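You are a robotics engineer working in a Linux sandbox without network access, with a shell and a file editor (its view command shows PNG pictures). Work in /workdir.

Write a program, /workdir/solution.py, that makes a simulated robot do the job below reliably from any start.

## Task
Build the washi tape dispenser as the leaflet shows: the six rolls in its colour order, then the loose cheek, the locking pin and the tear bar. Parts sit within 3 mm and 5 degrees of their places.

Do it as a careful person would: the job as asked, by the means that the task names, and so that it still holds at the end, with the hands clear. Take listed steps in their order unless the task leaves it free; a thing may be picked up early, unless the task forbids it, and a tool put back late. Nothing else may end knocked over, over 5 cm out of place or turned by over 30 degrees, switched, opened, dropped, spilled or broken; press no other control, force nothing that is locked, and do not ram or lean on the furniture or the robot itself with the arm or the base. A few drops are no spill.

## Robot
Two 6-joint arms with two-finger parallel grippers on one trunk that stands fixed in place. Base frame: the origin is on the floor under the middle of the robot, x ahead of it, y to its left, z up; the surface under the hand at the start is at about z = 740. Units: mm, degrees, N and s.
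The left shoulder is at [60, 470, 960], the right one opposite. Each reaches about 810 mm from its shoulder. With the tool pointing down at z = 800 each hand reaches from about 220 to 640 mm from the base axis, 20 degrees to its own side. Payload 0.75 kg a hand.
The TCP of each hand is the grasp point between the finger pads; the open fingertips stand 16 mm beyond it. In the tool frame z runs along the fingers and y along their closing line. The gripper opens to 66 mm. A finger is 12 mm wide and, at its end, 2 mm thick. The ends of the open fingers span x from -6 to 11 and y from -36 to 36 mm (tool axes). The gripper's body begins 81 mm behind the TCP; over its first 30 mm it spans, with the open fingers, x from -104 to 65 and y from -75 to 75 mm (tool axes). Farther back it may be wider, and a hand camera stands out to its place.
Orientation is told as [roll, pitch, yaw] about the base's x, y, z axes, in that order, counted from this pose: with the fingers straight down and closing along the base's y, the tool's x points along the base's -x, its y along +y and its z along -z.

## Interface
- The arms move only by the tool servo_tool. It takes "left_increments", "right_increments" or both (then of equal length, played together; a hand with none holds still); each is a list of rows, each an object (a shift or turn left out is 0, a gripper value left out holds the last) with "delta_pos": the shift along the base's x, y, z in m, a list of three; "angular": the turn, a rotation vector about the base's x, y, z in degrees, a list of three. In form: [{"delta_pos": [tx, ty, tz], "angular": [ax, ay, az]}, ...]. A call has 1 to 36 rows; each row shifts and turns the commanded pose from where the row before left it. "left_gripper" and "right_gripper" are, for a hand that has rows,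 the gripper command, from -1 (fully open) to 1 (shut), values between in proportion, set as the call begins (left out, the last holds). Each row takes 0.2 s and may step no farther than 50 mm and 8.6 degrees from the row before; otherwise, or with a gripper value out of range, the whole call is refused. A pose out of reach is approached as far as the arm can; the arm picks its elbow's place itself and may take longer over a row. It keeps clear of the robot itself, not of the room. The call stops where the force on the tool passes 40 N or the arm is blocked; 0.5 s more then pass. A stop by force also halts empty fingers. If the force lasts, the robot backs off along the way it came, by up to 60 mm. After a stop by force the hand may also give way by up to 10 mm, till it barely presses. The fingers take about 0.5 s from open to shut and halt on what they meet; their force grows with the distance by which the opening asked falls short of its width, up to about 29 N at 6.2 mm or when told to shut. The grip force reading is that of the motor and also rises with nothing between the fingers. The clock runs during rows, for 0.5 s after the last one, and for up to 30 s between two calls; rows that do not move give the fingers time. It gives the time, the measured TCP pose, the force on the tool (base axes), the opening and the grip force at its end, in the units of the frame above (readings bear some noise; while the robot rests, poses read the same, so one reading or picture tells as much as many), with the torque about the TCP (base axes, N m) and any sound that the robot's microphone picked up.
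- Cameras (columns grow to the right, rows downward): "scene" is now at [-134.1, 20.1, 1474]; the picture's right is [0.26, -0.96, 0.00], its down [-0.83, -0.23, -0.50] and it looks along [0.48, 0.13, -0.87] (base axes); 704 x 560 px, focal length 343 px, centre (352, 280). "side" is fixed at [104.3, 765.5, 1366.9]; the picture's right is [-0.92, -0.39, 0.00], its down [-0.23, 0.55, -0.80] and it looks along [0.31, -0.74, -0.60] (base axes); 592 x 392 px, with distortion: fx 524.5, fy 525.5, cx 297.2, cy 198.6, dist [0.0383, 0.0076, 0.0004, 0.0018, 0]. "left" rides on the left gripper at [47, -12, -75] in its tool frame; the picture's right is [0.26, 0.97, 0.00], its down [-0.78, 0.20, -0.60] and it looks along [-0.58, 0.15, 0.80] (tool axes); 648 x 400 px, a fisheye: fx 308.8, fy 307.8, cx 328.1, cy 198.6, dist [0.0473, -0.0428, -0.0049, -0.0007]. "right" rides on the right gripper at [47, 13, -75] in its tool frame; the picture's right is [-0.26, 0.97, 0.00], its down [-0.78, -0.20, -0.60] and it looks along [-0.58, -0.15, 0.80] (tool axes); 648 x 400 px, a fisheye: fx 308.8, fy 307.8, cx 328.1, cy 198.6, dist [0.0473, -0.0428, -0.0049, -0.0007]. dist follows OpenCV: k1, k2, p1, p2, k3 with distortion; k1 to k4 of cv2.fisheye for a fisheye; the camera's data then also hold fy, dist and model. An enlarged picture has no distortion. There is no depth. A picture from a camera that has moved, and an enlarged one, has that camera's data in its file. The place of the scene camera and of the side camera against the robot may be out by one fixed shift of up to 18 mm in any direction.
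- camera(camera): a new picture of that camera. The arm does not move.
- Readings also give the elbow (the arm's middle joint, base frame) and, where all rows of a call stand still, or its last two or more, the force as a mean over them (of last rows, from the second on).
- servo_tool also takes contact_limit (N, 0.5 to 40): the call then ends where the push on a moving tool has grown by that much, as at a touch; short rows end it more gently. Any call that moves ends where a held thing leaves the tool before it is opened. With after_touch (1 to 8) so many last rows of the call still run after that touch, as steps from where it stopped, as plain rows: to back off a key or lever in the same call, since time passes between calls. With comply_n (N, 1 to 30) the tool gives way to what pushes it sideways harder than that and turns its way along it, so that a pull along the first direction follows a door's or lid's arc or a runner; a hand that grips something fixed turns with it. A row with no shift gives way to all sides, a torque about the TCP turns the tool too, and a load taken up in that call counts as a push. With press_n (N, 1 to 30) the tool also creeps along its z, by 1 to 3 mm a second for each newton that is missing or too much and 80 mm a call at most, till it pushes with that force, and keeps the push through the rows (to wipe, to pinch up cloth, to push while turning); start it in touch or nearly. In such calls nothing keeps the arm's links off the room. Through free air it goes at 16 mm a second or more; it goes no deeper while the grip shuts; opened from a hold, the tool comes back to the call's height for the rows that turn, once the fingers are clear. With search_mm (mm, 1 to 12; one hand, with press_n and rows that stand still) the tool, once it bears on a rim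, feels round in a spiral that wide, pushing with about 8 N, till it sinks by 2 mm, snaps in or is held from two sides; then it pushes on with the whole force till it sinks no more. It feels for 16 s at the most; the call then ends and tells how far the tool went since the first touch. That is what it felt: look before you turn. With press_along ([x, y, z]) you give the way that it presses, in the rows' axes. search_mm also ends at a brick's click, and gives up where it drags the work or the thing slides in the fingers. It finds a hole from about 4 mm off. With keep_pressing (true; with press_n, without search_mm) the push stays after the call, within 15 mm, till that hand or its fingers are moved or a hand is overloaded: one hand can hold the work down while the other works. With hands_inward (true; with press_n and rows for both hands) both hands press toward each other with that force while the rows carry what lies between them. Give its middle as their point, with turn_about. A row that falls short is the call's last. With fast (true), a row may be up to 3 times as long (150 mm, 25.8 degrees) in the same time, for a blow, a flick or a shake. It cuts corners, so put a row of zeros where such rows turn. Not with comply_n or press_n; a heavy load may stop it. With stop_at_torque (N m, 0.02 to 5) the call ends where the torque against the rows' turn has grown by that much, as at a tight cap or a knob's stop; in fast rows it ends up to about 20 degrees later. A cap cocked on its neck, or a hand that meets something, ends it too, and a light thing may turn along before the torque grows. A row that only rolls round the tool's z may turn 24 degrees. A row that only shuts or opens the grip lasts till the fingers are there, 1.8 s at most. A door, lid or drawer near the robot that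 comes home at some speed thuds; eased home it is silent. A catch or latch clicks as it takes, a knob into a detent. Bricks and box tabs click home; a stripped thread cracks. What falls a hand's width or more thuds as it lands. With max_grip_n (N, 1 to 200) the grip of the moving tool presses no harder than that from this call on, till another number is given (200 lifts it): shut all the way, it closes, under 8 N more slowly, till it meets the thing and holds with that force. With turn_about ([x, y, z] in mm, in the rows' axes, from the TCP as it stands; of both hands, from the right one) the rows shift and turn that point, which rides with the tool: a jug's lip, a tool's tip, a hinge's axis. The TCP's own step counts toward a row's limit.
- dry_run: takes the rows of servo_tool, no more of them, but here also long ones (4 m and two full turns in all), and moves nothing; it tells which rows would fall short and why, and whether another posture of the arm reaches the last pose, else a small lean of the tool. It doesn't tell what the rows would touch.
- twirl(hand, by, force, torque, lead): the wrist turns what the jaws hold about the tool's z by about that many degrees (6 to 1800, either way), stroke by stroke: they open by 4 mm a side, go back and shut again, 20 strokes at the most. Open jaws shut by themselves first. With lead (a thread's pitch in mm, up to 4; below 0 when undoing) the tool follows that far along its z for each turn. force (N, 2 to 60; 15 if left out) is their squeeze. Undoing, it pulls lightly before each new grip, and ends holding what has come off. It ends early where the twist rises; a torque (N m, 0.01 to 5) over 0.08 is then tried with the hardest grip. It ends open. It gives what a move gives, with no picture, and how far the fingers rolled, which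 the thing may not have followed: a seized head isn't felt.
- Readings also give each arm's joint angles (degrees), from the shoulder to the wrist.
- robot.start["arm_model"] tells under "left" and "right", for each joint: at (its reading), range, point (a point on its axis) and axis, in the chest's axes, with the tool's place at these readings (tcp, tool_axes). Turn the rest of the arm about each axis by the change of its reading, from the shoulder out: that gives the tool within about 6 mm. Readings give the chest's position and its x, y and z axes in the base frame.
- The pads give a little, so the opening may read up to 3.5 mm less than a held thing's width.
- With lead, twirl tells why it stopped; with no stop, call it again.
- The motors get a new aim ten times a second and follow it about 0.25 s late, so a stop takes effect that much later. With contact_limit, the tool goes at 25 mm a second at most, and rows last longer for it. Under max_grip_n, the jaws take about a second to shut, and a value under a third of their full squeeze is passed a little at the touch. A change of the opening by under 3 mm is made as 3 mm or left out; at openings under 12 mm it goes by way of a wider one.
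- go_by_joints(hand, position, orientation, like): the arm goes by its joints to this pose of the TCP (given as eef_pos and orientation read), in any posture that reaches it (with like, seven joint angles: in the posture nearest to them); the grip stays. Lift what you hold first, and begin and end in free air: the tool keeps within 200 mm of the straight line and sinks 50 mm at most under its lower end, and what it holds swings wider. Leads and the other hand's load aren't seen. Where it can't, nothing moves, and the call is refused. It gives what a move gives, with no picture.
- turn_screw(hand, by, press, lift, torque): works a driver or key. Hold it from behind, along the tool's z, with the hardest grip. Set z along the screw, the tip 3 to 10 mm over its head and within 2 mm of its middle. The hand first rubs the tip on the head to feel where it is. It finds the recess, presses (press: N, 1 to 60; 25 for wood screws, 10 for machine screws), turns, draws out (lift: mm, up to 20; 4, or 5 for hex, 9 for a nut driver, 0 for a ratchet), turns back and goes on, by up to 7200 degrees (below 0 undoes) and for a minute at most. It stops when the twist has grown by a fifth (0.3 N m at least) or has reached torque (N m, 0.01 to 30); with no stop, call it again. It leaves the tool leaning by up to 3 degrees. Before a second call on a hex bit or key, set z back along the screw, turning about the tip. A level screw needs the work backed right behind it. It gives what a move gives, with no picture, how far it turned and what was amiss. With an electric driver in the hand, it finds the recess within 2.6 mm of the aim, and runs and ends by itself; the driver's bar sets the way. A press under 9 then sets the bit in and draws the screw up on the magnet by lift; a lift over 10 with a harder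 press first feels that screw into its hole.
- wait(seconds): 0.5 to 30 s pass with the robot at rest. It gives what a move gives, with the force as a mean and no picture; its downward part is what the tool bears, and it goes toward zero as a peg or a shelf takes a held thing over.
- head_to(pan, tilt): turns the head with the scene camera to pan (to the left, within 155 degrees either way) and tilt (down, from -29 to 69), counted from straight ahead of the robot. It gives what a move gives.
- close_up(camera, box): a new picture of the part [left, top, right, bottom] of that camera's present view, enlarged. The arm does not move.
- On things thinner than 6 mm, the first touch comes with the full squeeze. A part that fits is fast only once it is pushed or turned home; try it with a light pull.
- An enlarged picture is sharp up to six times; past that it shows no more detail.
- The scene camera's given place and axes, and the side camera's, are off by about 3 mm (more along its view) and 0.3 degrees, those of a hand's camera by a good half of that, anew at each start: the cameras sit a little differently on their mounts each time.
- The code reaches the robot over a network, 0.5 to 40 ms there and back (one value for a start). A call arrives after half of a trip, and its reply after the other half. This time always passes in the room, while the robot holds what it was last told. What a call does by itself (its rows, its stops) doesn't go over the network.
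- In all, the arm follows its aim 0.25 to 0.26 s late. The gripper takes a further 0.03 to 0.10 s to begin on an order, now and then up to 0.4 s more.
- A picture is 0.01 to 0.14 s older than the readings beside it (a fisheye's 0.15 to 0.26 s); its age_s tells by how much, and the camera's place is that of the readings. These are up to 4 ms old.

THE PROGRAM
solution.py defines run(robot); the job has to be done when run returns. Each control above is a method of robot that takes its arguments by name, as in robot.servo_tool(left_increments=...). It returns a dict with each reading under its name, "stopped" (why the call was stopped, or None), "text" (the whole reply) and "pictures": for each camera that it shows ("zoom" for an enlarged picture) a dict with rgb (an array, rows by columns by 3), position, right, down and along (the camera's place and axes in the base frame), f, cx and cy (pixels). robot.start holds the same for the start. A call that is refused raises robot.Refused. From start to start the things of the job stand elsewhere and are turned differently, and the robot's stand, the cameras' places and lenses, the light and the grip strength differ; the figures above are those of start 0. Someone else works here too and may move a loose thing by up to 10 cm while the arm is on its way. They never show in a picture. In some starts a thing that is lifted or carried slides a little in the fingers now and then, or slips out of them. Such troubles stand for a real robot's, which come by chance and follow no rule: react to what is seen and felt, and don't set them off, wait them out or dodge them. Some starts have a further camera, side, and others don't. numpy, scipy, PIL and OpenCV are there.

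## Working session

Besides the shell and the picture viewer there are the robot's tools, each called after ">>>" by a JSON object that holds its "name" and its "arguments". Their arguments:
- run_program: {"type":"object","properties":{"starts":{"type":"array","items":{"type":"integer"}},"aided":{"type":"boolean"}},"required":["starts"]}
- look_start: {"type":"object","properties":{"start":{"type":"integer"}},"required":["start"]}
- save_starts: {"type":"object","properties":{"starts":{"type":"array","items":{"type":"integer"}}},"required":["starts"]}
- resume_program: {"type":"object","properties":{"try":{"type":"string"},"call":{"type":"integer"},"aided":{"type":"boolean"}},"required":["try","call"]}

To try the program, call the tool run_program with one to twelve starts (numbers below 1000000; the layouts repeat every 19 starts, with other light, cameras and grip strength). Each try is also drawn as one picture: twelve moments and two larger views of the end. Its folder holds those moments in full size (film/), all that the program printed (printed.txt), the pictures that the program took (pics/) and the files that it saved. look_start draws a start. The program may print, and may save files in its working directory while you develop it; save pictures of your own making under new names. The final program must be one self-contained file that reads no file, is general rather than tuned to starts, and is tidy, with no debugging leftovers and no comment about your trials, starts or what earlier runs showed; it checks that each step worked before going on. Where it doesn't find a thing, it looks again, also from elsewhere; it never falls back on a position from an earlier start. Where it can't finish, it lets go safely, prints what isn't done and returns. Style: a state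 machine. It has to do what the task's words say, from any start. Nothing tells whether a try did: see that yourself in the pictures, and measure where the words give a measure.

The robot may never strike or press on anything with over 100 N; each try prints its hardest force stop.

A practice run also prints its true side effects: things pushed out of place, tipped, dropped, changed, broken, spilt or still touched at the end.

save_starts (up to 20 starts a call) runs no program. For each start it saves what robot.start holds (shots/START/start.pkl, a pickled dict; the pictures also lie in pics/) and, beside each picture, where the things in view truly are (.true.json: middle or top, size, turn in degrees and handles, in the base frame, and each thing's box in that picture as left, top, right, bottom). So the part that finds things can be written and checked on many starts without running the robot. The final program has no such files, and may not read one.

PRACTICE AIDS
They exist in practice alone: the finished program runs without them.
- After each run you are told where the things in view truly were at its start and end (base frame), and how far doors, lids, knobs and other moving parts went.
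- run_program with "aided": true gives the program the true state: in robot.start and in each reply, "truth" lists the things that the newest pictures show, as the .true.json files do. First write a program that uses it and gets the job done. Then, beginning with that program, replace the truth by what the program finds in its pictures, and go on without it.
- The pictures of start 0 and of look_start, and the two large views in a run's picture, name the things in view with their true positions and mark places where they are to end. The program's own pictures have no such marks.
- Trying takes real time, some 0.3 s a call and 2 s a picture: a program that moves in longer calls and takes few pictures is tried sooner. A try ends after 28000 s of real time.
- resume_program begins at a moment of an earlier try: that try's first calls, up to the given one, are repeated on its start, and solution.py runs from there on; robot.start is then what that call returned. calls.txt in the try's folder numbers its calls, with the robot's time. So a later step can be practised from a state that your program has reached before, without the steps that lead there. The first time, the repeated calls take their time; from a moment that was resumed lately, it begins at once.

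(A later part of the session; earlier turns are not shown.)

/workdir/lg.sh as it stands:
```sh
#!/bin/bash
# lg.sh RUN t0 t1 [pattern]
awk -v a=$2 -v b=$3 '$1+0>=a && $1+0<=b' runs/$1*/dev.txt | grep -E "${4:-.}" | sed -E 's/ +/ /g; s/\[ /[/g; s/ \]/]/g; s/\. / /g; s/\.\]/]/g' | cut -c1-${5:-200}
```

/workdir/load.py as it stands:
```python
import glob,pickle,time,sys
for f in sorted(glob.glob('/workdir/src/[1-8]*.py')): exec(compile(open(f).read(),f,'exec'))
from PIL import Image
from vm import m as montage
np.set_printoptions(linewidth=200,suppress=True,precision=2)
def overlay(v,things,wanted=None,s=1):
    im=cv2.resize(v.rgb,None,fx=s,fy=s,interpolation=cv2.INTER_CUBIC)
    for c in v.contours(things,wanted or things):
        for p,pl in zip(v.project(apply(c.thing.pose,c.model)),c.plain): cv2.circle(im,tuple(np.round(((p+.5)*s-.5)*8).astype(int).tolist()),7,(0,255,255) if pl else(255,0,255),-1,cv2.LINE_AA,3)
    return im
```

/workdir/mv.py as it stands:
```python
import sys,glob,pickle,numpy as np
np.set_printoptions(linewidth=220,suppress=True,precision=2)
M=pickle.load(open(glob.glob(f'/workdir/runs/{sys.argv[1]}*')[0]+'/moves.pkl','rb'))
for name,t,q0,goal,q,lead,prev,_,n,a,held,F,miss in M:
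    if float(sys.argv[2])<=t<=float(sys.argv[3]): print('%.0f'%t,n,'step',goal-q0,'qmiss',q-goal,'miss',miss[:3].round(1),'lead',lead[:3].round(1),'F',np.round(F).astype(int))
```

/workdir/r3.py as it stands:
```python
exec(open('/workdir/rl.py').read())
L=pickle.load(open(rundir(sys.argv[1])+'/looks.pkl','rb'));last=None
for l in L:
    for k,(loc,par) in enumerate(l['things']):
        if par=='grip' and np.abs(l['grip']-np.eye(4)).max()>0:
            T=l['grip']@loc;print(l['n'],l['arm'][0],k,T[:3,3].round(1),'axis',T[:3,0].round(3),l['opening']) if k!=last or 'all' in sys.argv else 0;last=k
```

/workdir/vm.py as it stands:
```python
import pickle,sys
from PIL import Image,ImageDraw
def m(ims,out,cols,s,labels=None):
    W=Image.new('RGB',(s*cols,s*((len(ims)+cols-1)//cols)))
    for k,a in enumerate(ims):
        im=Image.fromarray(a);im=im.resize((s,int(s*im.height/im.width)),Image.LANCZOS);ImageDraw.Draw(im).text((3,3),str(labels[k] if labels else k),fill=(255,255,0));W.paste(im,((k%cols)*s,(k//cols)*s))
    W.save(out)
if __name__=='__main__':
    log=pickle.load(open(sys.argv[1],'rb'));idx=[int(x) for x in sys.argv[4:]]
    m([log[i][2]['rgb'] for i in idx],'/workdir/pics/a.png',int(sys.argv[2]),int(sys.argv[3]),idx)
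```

View /workdir/runs/020_start5/film.png

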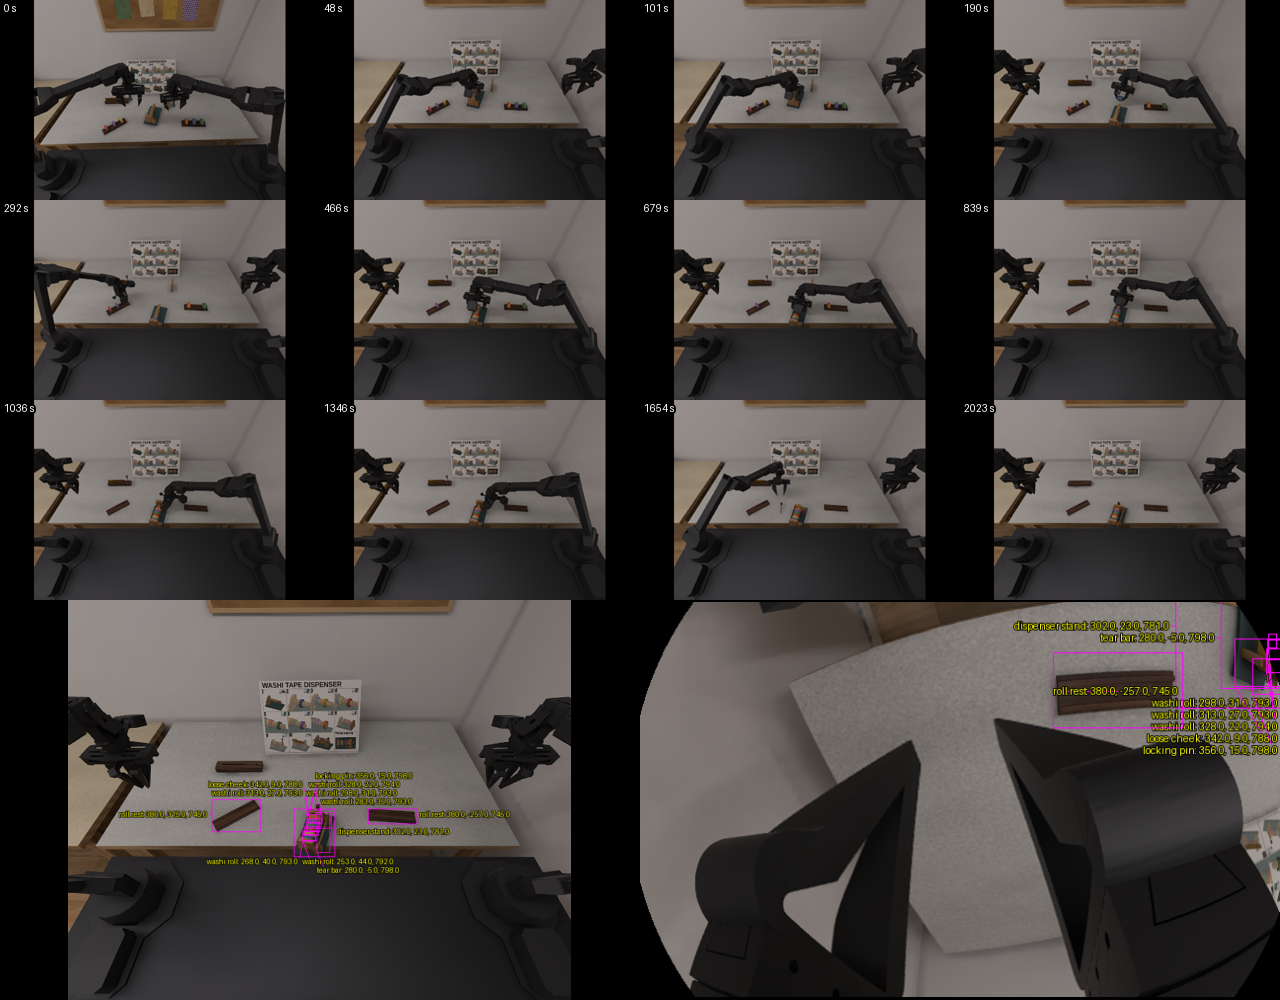

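```bash
cd /workdir; ./lg.sh 020_start1 820 1040 . 190 | head -90
```

```text
 820.1 travel left 43 miss [0.6 -4 0.3 -1 0.3 0] lead [2.4 -0.6 -9.8 0.2 -0.4 -0]
 820.1 == choose pin call 581
 820.1 inspect 91 blue roll [0.3 -0.2 0.6] yellow roll [-0.7 0 0.4] red roll [-1.9 -0 0.6] OFF green roll [1.1 -0.2 -0.2] purple roll [0.4 0.1 -0.1] orange roll [0.5 0.2 -0.3] cheek [0.1 -0.
 820.1 == prepare tear bar call 585
 820.1 plan left 0.0 stand [-12.5 -32 44.5] lean 1 1 cpu 0.3
 820.1 == pick tear bar call 585
 828.4 travel left 28 miss [-2.3 1 2.3 1 -0.4 -0.2] lead [4.2 -1.5 -11.6 -0.6 -0.1 0.1]
 828.4 look 92 c587 | tear bar 0.90/746 [1.3 0.7 0.9 0.6 1.6 0.2] w 39.5
 831.7 look 93 c590 | tear bar 0.91/922 [0.9 1.7 1.4 0.8 1.9 0.1] w 39.5
 842.2 feel True 9 [1.1 0 0.7 -0.1 -0.2 0] F [-2.8, 0.8, -1.7]
 847.2 feel True 3 [0.6 -0.4 -0.7 0 -0.4 0] F [-0.3, 0.6, -5.3]
 847.2 look 94 c604 | tear bar 0.88/386 [0.8 1.5 -0.9 -0.7 0.6 -0] w 3.6
 847.2 == carry tear bar call 604
 856.4 travel left 36 miss [2.2 3.3 -2.2 -0.1 0.2 -0.3] lead [4.9 -5.2 -9.7 -0.6 -0.2 0.1]
 856.4 look 95 c607 | tear bar 0.82/338 [0 0.1 -0.2 0.3 -0.9 0.1] | stand 0.97/912 [-2.6 3.5 -1 -0.8 -0.8 -0] at [-16.7 -40 89.9] w 3.4
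 856.4 == insert tear bar call 607
 860.5 feel True 3 [0.1 0.3 -0.1 0.3 0.2 0.1] F [-2.9, 4.9, 0.0]
 860.5 look 96 c611 | tear bar 0.75/313 [-0 0.2 -0 0.2 -1.8 0.2] | stand 0.87/673 [0.2 0.1 -0.1 -0.2 -0.1 -0] at [-11.9 -31.6 66.8] w 3.4
 863.5 feel True 2 [0.3 0.3 -0 0 0.1 0.1] F [-1.9, 5.4, -1.6]
 863.5 look 97 c614 | tear bar 0.87/546 [0 -0.2 -0.9 -8.3 -0.9 -0.1] | stand 0.89/600 [-0.4 0.3 -0.9 -0.1 -0 0] at [-12.7 -27.5 59.4] w 3.4
 873.1 feel True 6 [-0.2 -0.4 0.6 -0 -0 0.1] F [0.9, -1.9, 2.2]
 873.1 look 98 c621 | tear bar 0.81/325 [-0 -0 0.4 0 0.6 -0.3] | stand 0.89/544 [-0.2 -0.4 0.3 0.5 -0.3 0] at [-12.3 -32.3 59.6] w 3.6
 880.7 feel True 6 [2 0.7 -0.2 -0.1 -0.3 0.1] F [3.9, -3.4, 3.5]
 880.7 look 99 c628 | tear bar 0.77/488 [-0 -0.2 -0.1 -0.2 2.8 -0.3] | stand 0.88/485 [0.7 0.5 -0.1 -0.5 0.2 -0] at [-14.8 -29.2 49.9] w 3.6
 888.1 feel False 6 [2.8 1.8 -1.4 0.3 -0.1 0.1] F [0.6, 0.7, -2.5]
 888.1 look 100 c635 | tear bar 0.80/314 [0 -0.1 0.1 -0.1 1 0.2] | stand 0.85/529 [0 -0.2 0.4 -0 -0.1 0.1] at [-14.5 -29.1 48.8] w 3.6
 894.5 feel False 5 [2.6 2 -2.9 0.3 -0 0] F [0.4, -0.6, -1.8]
 894.5 look 101 c641 | tear bar 0.83/325 [-0 0.1 -0.1 -0.1 -0 0] | stand 0.87/504 [0.1 -0 0.5 0.2 -0.1 -0] at [-14.6 -29.1 47.7] w 3.6
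 900.9 feel False 5 [2.6 2.2 -1.3 0.4 -0.2 -0.1] F [2.0, 0.8, -1.6]
 900.9 look 102 c647 | tear bar 0.84/526 [0 0.3 0.4 -0.1 0 -0.1] | stand 0.87/498 [-0.1 -0.1 0.1 -0.2 -0 0] at [-14.5 -29 48.4] w 3.6
 910.9 feel True 8 [-1.2 -0.1 -0.6 0 0.2 0] F [-3.4, 4.7, -0.7]
 910.9 look 103 c656 | tear bar 0.80/490 [0 0.1 0.6 -0 0.9 -0.2] | stand 0.95/507 [0.1 0.4 -0.2 0.2 0.1 0.2] at [-13.6 -33.2 57.6] w 3.4
 915.1 feel True 3 [-0.5 -0.6 0.3 0.1 0.4 0.3] F [-0.9, 0.6, -4.7]
 915.1 look 104 c660 | tear bar 0.82/498 [0 0.3 0.5 -0 0.4 -0.1] | stand 0.93/489 [-0 -0 -0.3 0 -0.1 -0] at [-12.3 -32.5 58.5] w 3.4
 922.7 feel False 6 [0.7 -1.7 4.9 -0.6 -0.4 -0.1] F [2.6, -3.8, 2.1]
 922.7 look 105 c667 | tear bar 0.82/513 [0 0.1 0.3 -0.3 1.4 0.1] | stand 0.92/444 [0.1 0.2 -0 -0.3 -0 0.1] at [-11.2 -30.8 54.6] w 3.6
 929.1 feel False 5 [1.2 -1.4 4.4 -0.6 -0.2 0.2] F [-0.2, -0.6, -1.2]
 929.1 look 106 c673 | tear bar 0.78/298 [-0 -0.2 0.1 -0.1 1.4 0] | stand 0.90/433 [0.2 -0.1 0.1 0.2 -0.1 -0] at [-11.5 -30.7 54.5] w 3.6
 935.4 feel False 5 [1.2 -1.7 4.3 -0.4 -0.2 0] F [0.8, -1.1, 0.9]
 935.4 look 107 c679 | tear bar 0.81/301 [-0 0.2 -0.3 -0.1 1.1 -0.2] | stand 0.88/442 [-0.1 0 -0.1 0.1 -0 0] at [-11.1 -30.7 54.5] w 3.6
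 940.9 feel True 4 [-0.4 -0 -0.2 0.1 0.1 0.1] F [-0.7, 0.3, -4.0]
 940.9 look 108 c684 | tear bar 0.79/475 [0 -0.1 0.7 -0.1 0.4 -0] | stand 0.91/528 [0.1 0.3 0.3 -0.1 -0 0] at [-13.1 -32.5 58.4] w 3.4
 948.3 feel False 6 [1.2 -1 4.1 -0.6 -0.1 0.1] F [-0.1, -0.7, -0.7]
 948.3 look 109 c691 | tear bar 0.75/455 [-0 0.2 -0.1 -0.3 1.9 0.1] | stand 0.88/469 [-0 0 -0.1 -0.1 -0.1 0] at [-12 -30.4 54.1] w 3.6
 957.3 feel False 5 [1.3 -0.7 4.4 -0.5 -0 0.2] F [-0.4, 0.9, -1.6]
 957.3 look 110 c697 | tear bar 0.78/291 [-0 -0.2 -0.1 -0.1 1.7 0.1] | stand 0.88/472 [-0.1 0.2 0.1 -0.1 -0 0] at [-12.5 -30.8 54.6] w 3.4
 963.6 feel False 5 [2.5 0.1 1.7 -0.4 -0.4 -0.3] F [1.0, -0.8, -2.4]
 963.6 look 111 c703 | tear bar 0.81/311 [0.1 -0 0.5 -0.4 0.1 0.5] | stand 0.88/475 [0.4 0.1 0 -0.1 0.1 0.1] at [-12.2 -28.6 51.1] w 3.6
 970.0 feel False 5 [3 0.6 1.2 -0.3 -0.4 -0.3] F [1.5, -0.6, -2.0]
 970.0 look 112 c709 | tear bar 0.80/500 [-0 0 -0.1 -0 -0.3 0.1] | stand 0.89/499 [0.2 -0.1 -0.1 0 0 0] at [-12.4 -28.4 51.2] w 3.6
 973.2 feel True 2 [0.1 0.1 -0.1 0.1 0.1 -0.4] F [-0.4, 1.0, -5.0]
 973.2 look 113 c712 | tear bar 0.75/306 [-0 -0.3 -0.3 0.3 -0 -0.5] | stand 0.91/496 [-0.2 0.3 -0 0 -0.1 -0] at [-13.1 -32.6 59.1] w 3.6
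 983.1 feel False 6 [1.2 -1.4 3.8 -0.6 -0.1 0.4] F [2.0, -1.5, 1.0]
 983.1 look 114 c719 | tear bar 0.73/451 [-0.2 0.1 -0.9 -0.1 1.3 -0.2] | stand 0.88/472 [-0.1 -0.1 0.1 -0.1 -0.1 0] at [-11.3 -30.7 54.8] w 3.6
 992.0 feel False 5 [1.7 -1.3 4.6 -0.5 -0.3 0.3] F [1.1, -1.2, -0.8]
 992.0 look 115 c725 | tear bar 0.73/453 [-0.1 0.1 -0.3 -0.1 1.1 -0] | stand 0.88/484 [-0.1 -0.1 -0.1 -0.1 0 0] at [-11.2 -30.1 54.8] w 3.6
1000.7 feel False 5 [2 -1.5 4.5 -0.8 -0.2 0.5] F [2.5, -1.8, 0.0]
1000.7 look 116 c731 | tear bar 0.72/444 [-0 -0.1 -0.1 -0.3 1.2 0.2] | stand 0.88/494 [0.2 0.1 0.2 -0 -0.1 -0] at [-11.1 -29.5 54.8] w 3.6
1006.5 feel True 2 [0.5 -0.2 0.4 -0 0.1 -0.1] F [-0.6, 0.7, -4.1]
1006.5 look 117 c734 | tear bar 0.70/420 [-0 -0.1 -0.1 -0.1 0.4 0] | stand 0.91/506 [-0.1 0.5 -0.2 0.1 -0 0] at [-13.1 -31.7 59.3] w 3.4
1016.5 feel False 6 [1.5 -1.1 4.7 -0.6 -0.1 0.5] F [2.0, 0.4, -0.3]
1016.5 look 118 c741 | tear bar 0.72/447 [-0 -0 -0.1 -0.4 1.1 0.4] | stand 0.88/500 [0.2 -0 -0.4 -0.1 0 0] at [-11.5 -29.9 54.5] w 3.6
1025.2 feel False 5 [2 -0.9 4.1 -0.5 -0.1 0.4] F [-1.0, 1.3, -1.2]
1025.2 look 119 c747 | tear bar 0.74/444 [-0.1 0 -0.4 -0.1 0.5 0.1] | stand 0.89/523 [0.2 -0 0.2 -0.1 -0 -0] at [-11.4 -29.6 54.8] w 3.4
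1034.1 feel False 5 [2.4 -1.5 4.7 -0.6 -0.2 0.5] F [0.9, -1.7, -0.7]
1034.1 look 120 c753 | tear bar 0.72/438 [-0.1 0.2 -0.5 -0.2 0.4 0.2] | stand 0.90/516 [-0.2 0 -0.2 0.1 -0 -0] at [-10.8 -29.3 54.9] w 3.6
1034.1 TROUBLE Trouble('the tear bar does not go in')
1034.1 == recover tear bar call 753
1038.5 feel True 1 [0.7 0 0 0.2 0.1 0.3] F [2.8, -4.3, -4.3]
1039.6 feel True 1 [0.8 -0.9 -0.1 -0.2 -0.2 0.1] F [0.2, -0.8, -4.3]
 826.8 travel left 51 miss [0.1 -2.1 -0.4 0.1 1.7 0.1] lead [4 -0.1 -11 0 -1 -0.2]
 826.8 == resume pin call 570
 835.9 travel left 37 miss [-0.6 2.1 3.9 -0.4 -0.1 0.1] lead [4.5 -1.8 -14.1 0.3 -1 -0.3]
 848.2 feel True 11 [-0.1 -0.4 0.6 -0.2 0.1 -0.3] F [-0.6, 1.2, 0.0]
 848.2 plan left 0.0 table [271.6 100.2 739.2] lean 2 2 cpu 0.3
 848.2 == release pin call 583
 852.9 feel True 3 [0.2 0.4 -0.7 0.1 0.1 -0.1] F [-0.6, 0.5, -2.9]
 863.4 travel left 37 miss [1.8 -3.6 -1.7 0.5 0.1 -0] lead [3 0 -11.8 0.1 -1.1 0.1]
 863.4 == choose pin call 590
 863.4 inspect 80 blue roll [-0.2 0.2 0.3] yellow roll [-0.6 0.2 0.2] red roll [-0.9 -0.1 0] green roll [-0.7 0.1 0.3] purple roll [-0.6 0.1 0.3] orange roll [-0 0.1 0.2] cheek [-0 0.7 0.6]
 863.4 == prepare pin call 596
 863.4 plan left 4.6 stand [55.2 7 13.5] lean 38 47 cpu 0.1
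 863.4 == pick pin call 596
 875.2 travel left 37 miss [-2 3.1 2.6 -1.1 -0.7 0.5] lead [4.5 -2.7 -14 0.9 -0.5 -0.3]
 875.2 look 81 c599 | pin 0.93/432 [-7.3 6.9 -9.9 1.3 0.9 0.8] w 44.0
 878.6 look 82 c602 | pin 0.89/508 [-1.8 -2 -0.1 0.1 0.1 0.4] w 44.0
 884.7 feel True 5 [0.1 0.7 0.1 -0.1 0.1 0.1] F [0.9, -0.7, 0.5]
 893.0 feel True 6 [-0.5 0.4 0.5 -0.2 0.1 -0.2] F [4.7, -2.4, -3.3]
 893.0 look 83 c615 | pin 0.72/385 [-1.3 -1.2 -2.4 0.5 1.2 -0.2] w 14.3
 893.0 == carry pin call 615
```

```bash
cd /workdir; sed -i 's#runs/$1\*/dev.txt#runs/$1/dev.txt#' lg.sh; cat ov.py r1.py rl.py; python3 ov.py 020_start1 3 520 95 96 97 98 99 105
```

```text
import sys,glob,numpy as np
from PIL import Image
from vm import m
d=glob.glob(f'/workdir/runs/{sys.argv[1]}*')[0];cols,s=int(sys.argv[2]),int(sys.argv[3]);ns=sys.argv[4:]
m([np.array(Image.open(glob.glob(f'{d}/o{int(n):03d}_*')[0])) for n in ns],'/workdir/pics/a.png',cols,s,ns)
exec(open('/workdir/rl.py').read())
pal=np.array([(128,128,128),(0,0,0),(0,128,128),(200,150,80),(90,50,20),(255,220,120),(0,0,255),(255,255,0),(255,0,0),(0,255,0),(160,0,255),(255,128,0)],np.float32)
ims=[]
for n in sys.argv[3:]:
    job,arm,target=restore(sys.argv[1],int(n))
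    if 'w' in sys.argv[2]: arm.white=None
    view=arm.picture();things=job.head.known()+arm.fingers;w=[t for t in job.head.known() if t.name not in('deck',)]
    if 'b' in sys.argv[2]: ims.append(overlay(view,things,w))
    if 'r' in sys.argv[2]: ims.append(view.rgb)
    _refit=refit
    def refit(view,things,wanted,free,node,*a,**k):
        b=node.local;f=_refit(view,things,wanted,free,node,*a,**k);print(n,wanted[0].name,np.array(f.support(wanted[0])),change(b,node.local),'doubt',f.doubt[node]);return f
    try: job.eye.look(arm,target)
    except Trouble as e: print(e)
    refit=_refit
    if 'a' in sys.argv[2]: ims.append(overlay(view,things,w))
    if 'c' in sys.argv[2]: ims.append(np.uint8(np.einsum('kij,kc->ijc',view.share,pal)))
if ims: montage(ims,'pics/a.png',min(len(ims),3 if len(ims)!=4 else 2),640 if len(ims)<3 else 500)
exec(open('/workdir/load.py').read())
import json
class Fake:
    Refused=Exception
    def __init__(s,st): s.start=pickle.load(open('/workdir/shots/0/start.pkl','rb'))
    def close_up(s,**k): return {'pictures':{'zoom':s.pic}}
def rundir(r): return glob.glob(f'/workdir/runs/{r}*')[0]
def picture(d,call):
    k=[int(l.split()[0]) for l in open(d+'/calls.txt') if 'close_up' in l].index(call)
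    f=sorted(glob.glob(f'{d}/pics/*_zoom.png'),key=lambda f:int(f.split('/')[-1].split('_')[0]))[k];p=json.load(open(f[:-3]+'json'));p['rgb']=np.array(Image.open(f).convert('RGB'));return p
def restore(r,n):
    d=rundir(r);L=[l for l in pickle.load(open(d+'/looks.pkl','rb')) if l['n']==n][-1]
    rb=Fake(0);job=Job(rb);rb.pic=picture(d,L['call']);arm=job.arms[L['arm']=='right'];arm.white=L['white']
    arm.bias,arm.spread,arm.joints,arm.opening=L['bias'].copy(),L['spread'].copy(),L['joints'],L['opening'];arm.grip.local=L['grip']
    arm.tool.local=arm.tool_at(arm.joints)
    for f,sd in zip(arm.fingers,(1,-1)): f.local=shift(y=sd*arm.opening/2)
    for t,(loc,par) in zip(job.head.things,L['things']):
        t.local=loc;t.parent={None:None,'stand':job.stand,'grip':arm.grip}[par]
        if par=='grip': arm.held=t
    return job,arm,(job.head.things[L['target']] if L['target'] is not None else None)
```

View /workdir/pics/a.png

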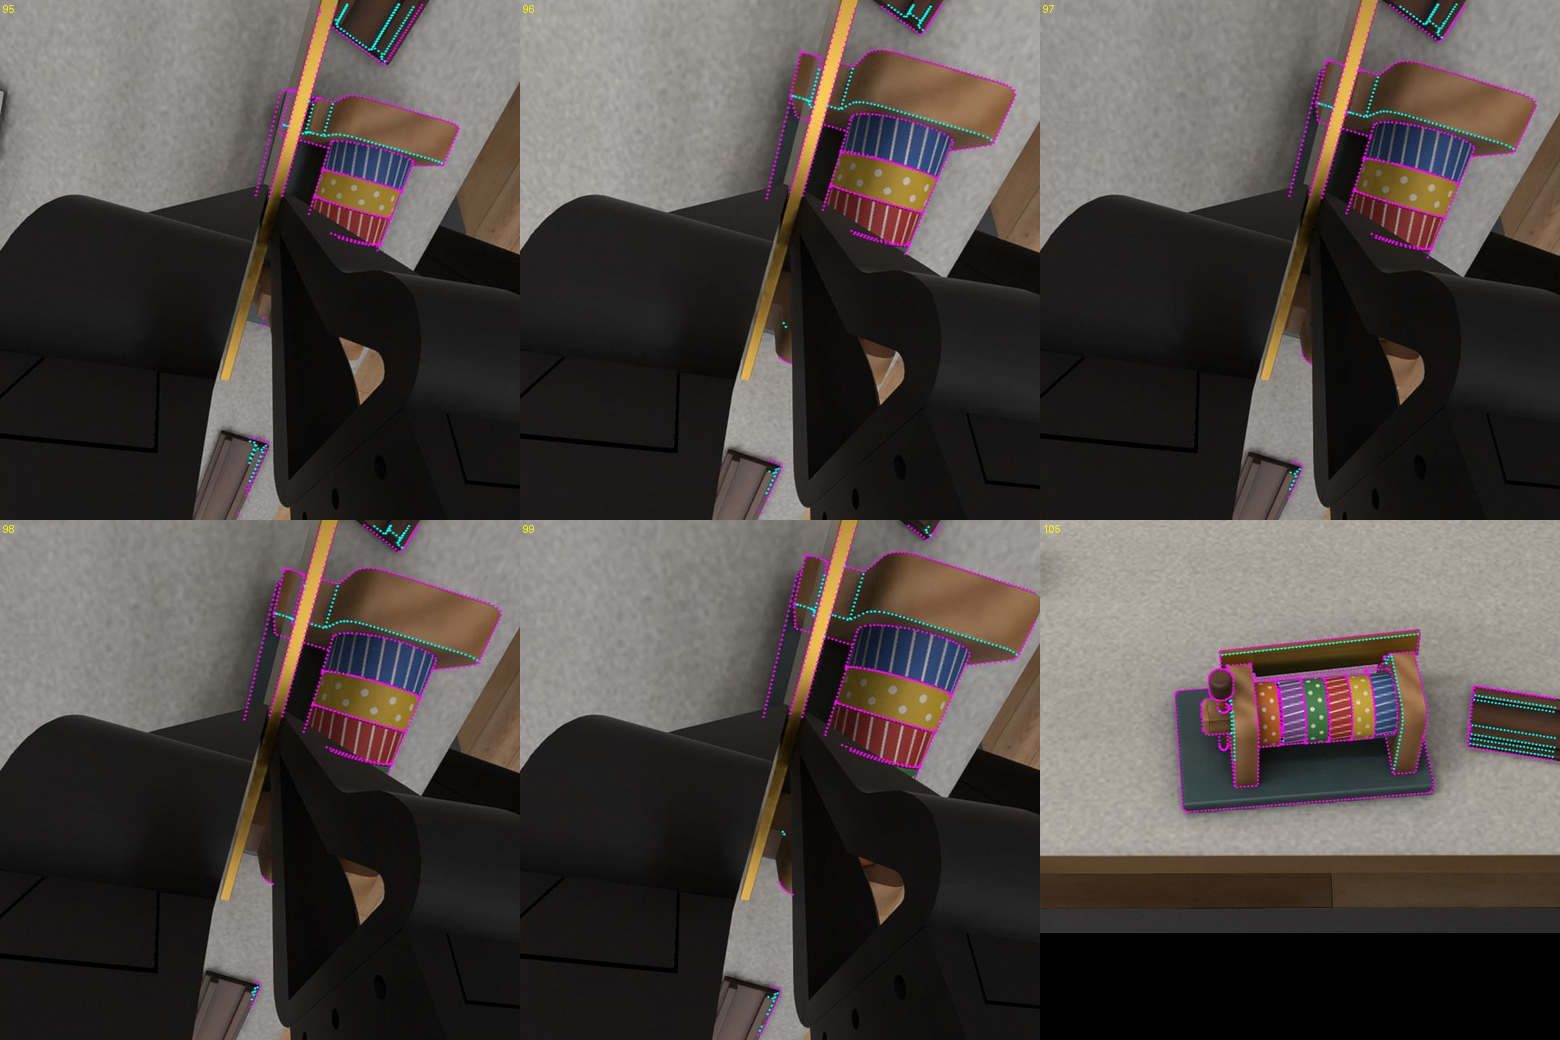

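```bash
cd /workdir; sed -i "s#d=glob.glob(f'/workdir/runs/{sys.argv\[1\]}\*')\[0\]#d=sorted(glob.glob(f'/workdir/runs/{sys.argv[1]}*'))[0]#" ov.py; sed -i "s#return glob.glob(f'/workdir/runs/{r}\*')\[0\]#return sorted(glob.glob(f'/workdir/runs/{r}*'))[0]#" rl.py; grep -n glob mv.py r3.py; python3 ov.py 020_start1 3 520 95 96 97 98 99 105
```

```text
mv.py:1:import sys,glob,pickle,numpy as np
mv.py:3:M=pickle.load(open(glob.glob(f'/workdir/runs/{sys.argv[1]}*')[0]+'/moves.pkl','rb'))
```

View /workdir/pics/a.png

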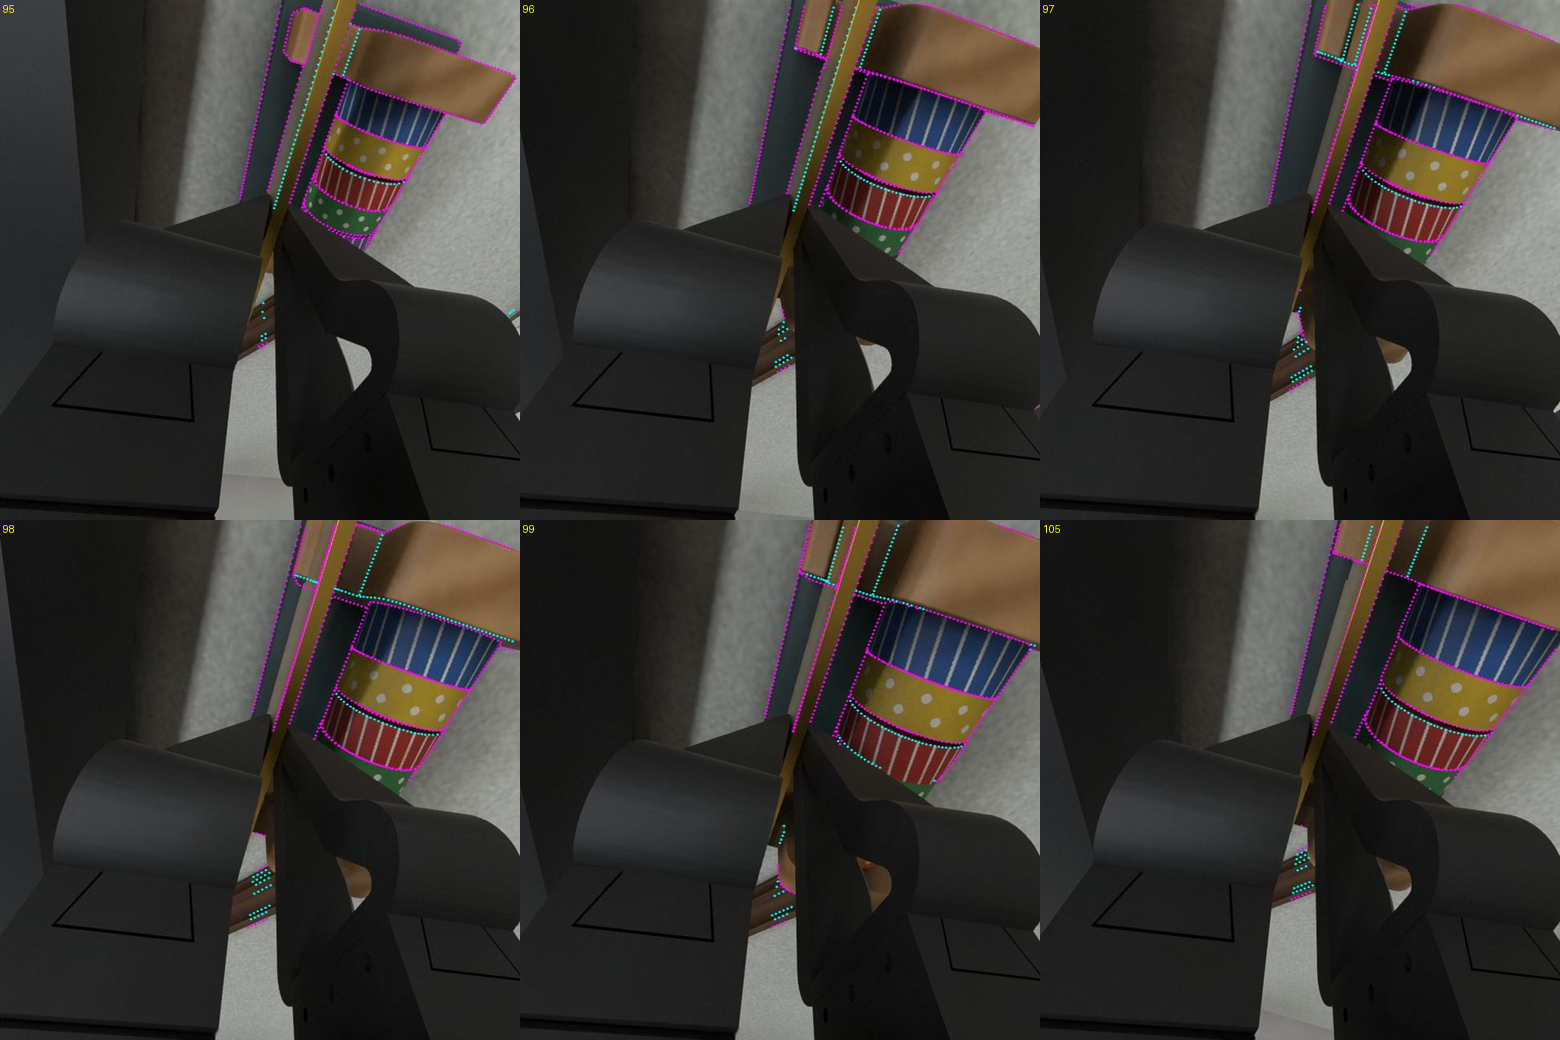

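```bash
cd /workdir; ./lg.sh 020_start0 618 760 . 170 | head -48; python3 ov.py 020_start0 3 520 $(./lg.sh 020_start0 640 760 look | awk '{print $3}' | sed -n '1,2p;4p;6p;9p;12p')
```

```text
 618.0 travel right 44 miss [1.7 4.3 1.2 -0 0.4 -0.1] lead [-1.1 1 -12.7 -0.3 -0.5 0.1]
 618.0 == choose orange roll call 436
 618.0 inspect 60 blue roll [0.8 0.3 0.6] yellow roll [0.7 0.2 0.8] red roll [0 0.2 0.4] green roll [-0.1 -0.1 0.4] purple roll [1.1 -0.2 0.4] orange roll [1.3 0.1 0]
 618.0 == prepare cheek call 441
 618.0 plan right 0.0 stand [42 7 56.3] lean 0 0 cpu 0.2
 618.0 == pick cheek call 441
 630.5 travel right 45 miss [-3.2 -1.5 0.6 -0.9 -1 0.1] lead [1.4 2.2 -13.2 0.4 0.3 -0]
 630.5 look 61 c444 | cheek 0.95/534 [-0.8 -0.1 0.3 -0.2 0.4 -0.1] w 50.1
 633.8 look 62 c447 | cheek 0.97/670 [-0 0.3 -0.8 0 0.4 -0] w 50.1
 641.1 feel True 6 [0.8 -0.2 -0.1 -0 -0 0.1] F [-5.8, -4.5, 0.5]
 645.0 feel True 2 [0.1 -0.2 -1.2 -0 0.1 0] F [-1.5, -0.5, -3.9]
 645.0 look 63 c457 | cheek 0.96/600 [0.2 -1.4 0.3 -0.1 0.1 1] w 15.5
 645.0 == carry cheek call 457
 655.3 travel right 41 miss [4.2 -0.9 1.1 -0 0.6 -0.2] lead [0.2 4.5 -12.7 0.5 -0.2 0.1]
 655.3 look 64 c460 | cheek 0.95/498 [-0.2 0.3 0.1 0.1 0.1 -0] | stand 0.93/616 [-1 2.1 -0.2 0.3 0.4 0.1] at [97.3 4.6 87] w 15.5
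 655.3 == insert cheek call 460
 673.2 feel True 15 [-0.2 0 -0.6 0.1 -0.2 -0] F [2.5, 5.8, 1.9]
 673.2 look 65 c476 | cheek 0.95/437 [-0 0.6 -0.2 0.1 0.3 -0.3] | stand 0.87/546 [0 0.6 -0.1 0.1 0.2 -0] at [83.8 6.4 56.2] w 15.5
 678.4 feel True 4 [-0.3 -0.1 -0.3 0.1 0.1 0] F [-2.8, -5.0, 0.4]
 678.4 look 66 c481 | cheek 0.97/446 [2.5 0.6 -3.5 1.1 0.3 -0] | stand 0.94/629 [-1 0.4 -0.1 0 -0 0] at [69.8 9.6 59.5] w 15.5
 684.5 feel False 5 [0.3 -1.1 3.6 -0.3 0.1 -0.2] F [0.2, 1.2, -0.3]
 684.5 look 67 c487 | cheek 0.97/437 [0.2 0.4 -0.1 0 -0.3 -0.1] | stand 0.95/606 [0.6 -1.3 0.1 -0 0 0.2] at [66.5 9.5 60.1] w 15.5
 690.7 feel False 5 [1.3 -2.5 3.4 -0.4 0.2 -0.4] F [0.1, -0.8, -0.8]
 690.7 look 68 c493 | cheek 0.98/427 [-0.2 -0 0.2 0.1 -0.1 -0.1] | stand 0.93/586 [-0.1 -0.6 0.1 0.2 -0 0.3] at [65.9 9.7 59.6] w 15.5
 697.0 feel False 5 [3.4 -3.5 3.1 -0.4 0.1 -0.1] F [-0.3, -1.9, -1.1]
 697.0 look 69 c499 | cheek 0.92/442 [-0.1 0.1 -0.2 0.1 -0.1 -0] | stand 0.93/557 [-0.3 -0.4 -0.2 0.1 0.1 0.1] at [63.9 9.9 59.7] w 15.5
 707.7 feel False 9 [10.6 -5.9 2.8 -0.4 0.1 0] F [-1.5, -4.0, -1.2]
 707.7 look 70 c509 | cheek 0.85/484 [-0.2 0.1 0.3 0.2 -0.1 -0.2] | stand 0.93/673 [0.1 -0 -0.1 -0.1 -0.2 0.1] at [70.9 9.2 59.3] w 15.5
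 713.9 feel False 5 [10 -4.7 2.1 -0.3 -0.5 -0] F [0.2, -2.9, -0.6]
 713.9 look 71 c515 | cheek 0.84/593 [1.3 0.3 -1.2 0.5 0.2 0.1] | stand 0.93/708 [-0 -0.2 0.2 -0.1 0 0] at [72.4 9.9 60.6] w 15.5
 719.9 feel False 5 [8.3 -5.9 3.8 -0.8 -0.7 -0.3] F [-2.1, -5.7, -0.8]
 719.9 look 72 c521 | cheek 0.98/1111 [1.5 0.3 -2 0.6 -0.4 -0.3] | stand 0.94/744 [-0 -0 -0.1 0 0 0.1] at [73.5 11.6 62.5] w 15.5
 726.2 feel False 5 [7.1 -6.2 5.5 -0.5 -1.2 -0.1] F [0.2, 0.4, 0.8]
 726.2 look 73 c527 | cheek 0.97/714 [-0 0.3 0.2 0.1 -0.2 -0.1] | stand 0.92/725 [0.1 -0.6 0.2 -0 0.1 0.1] at [74.2 11.5 62.3] w 15.5
 736.0 feel True 8 [-0.4 0.6 -0.3 0 -0 -0.4] F [-0.1, 0.3, -3.5]
 736.0 look 74 c536 | cheek 0.97/999 [-0.5 -0.1 0.4 -0 0.6 0.3] | stand 0.95/601 [-0.3 -0.5 -0.3 -0 0.2 0.1] at [100.9 6.8 85.5] w 15.5
 748.9 feel False 11 [-0 2.8 5.3 0.7 -0.3 0.2] F [0.5, 1.6, 1.0]
 748.9 look 75 c548 | cheek 0.96/667 [0.1 0.1 0.1 0 1.4 -0] | stand 0.87/575 [-0.2 0.3 0.4 0.2 0.1 0] at [84 4.3 62.5] w 15.5
 755.0 feel False 5 [0.3 2.5 5.4 0.1 -0 0.3] F [1.9, 3.3, -1.1]
 755.0 look 76 c554 | cheek 0.95/660 [0.2 -0.1 -0.2 -0 0.4 -0] | stand 0.84/561 [-0.2 -0 0.2 -0.1 0 -0] at [83.2 4.9 62.8] w 15.5
```

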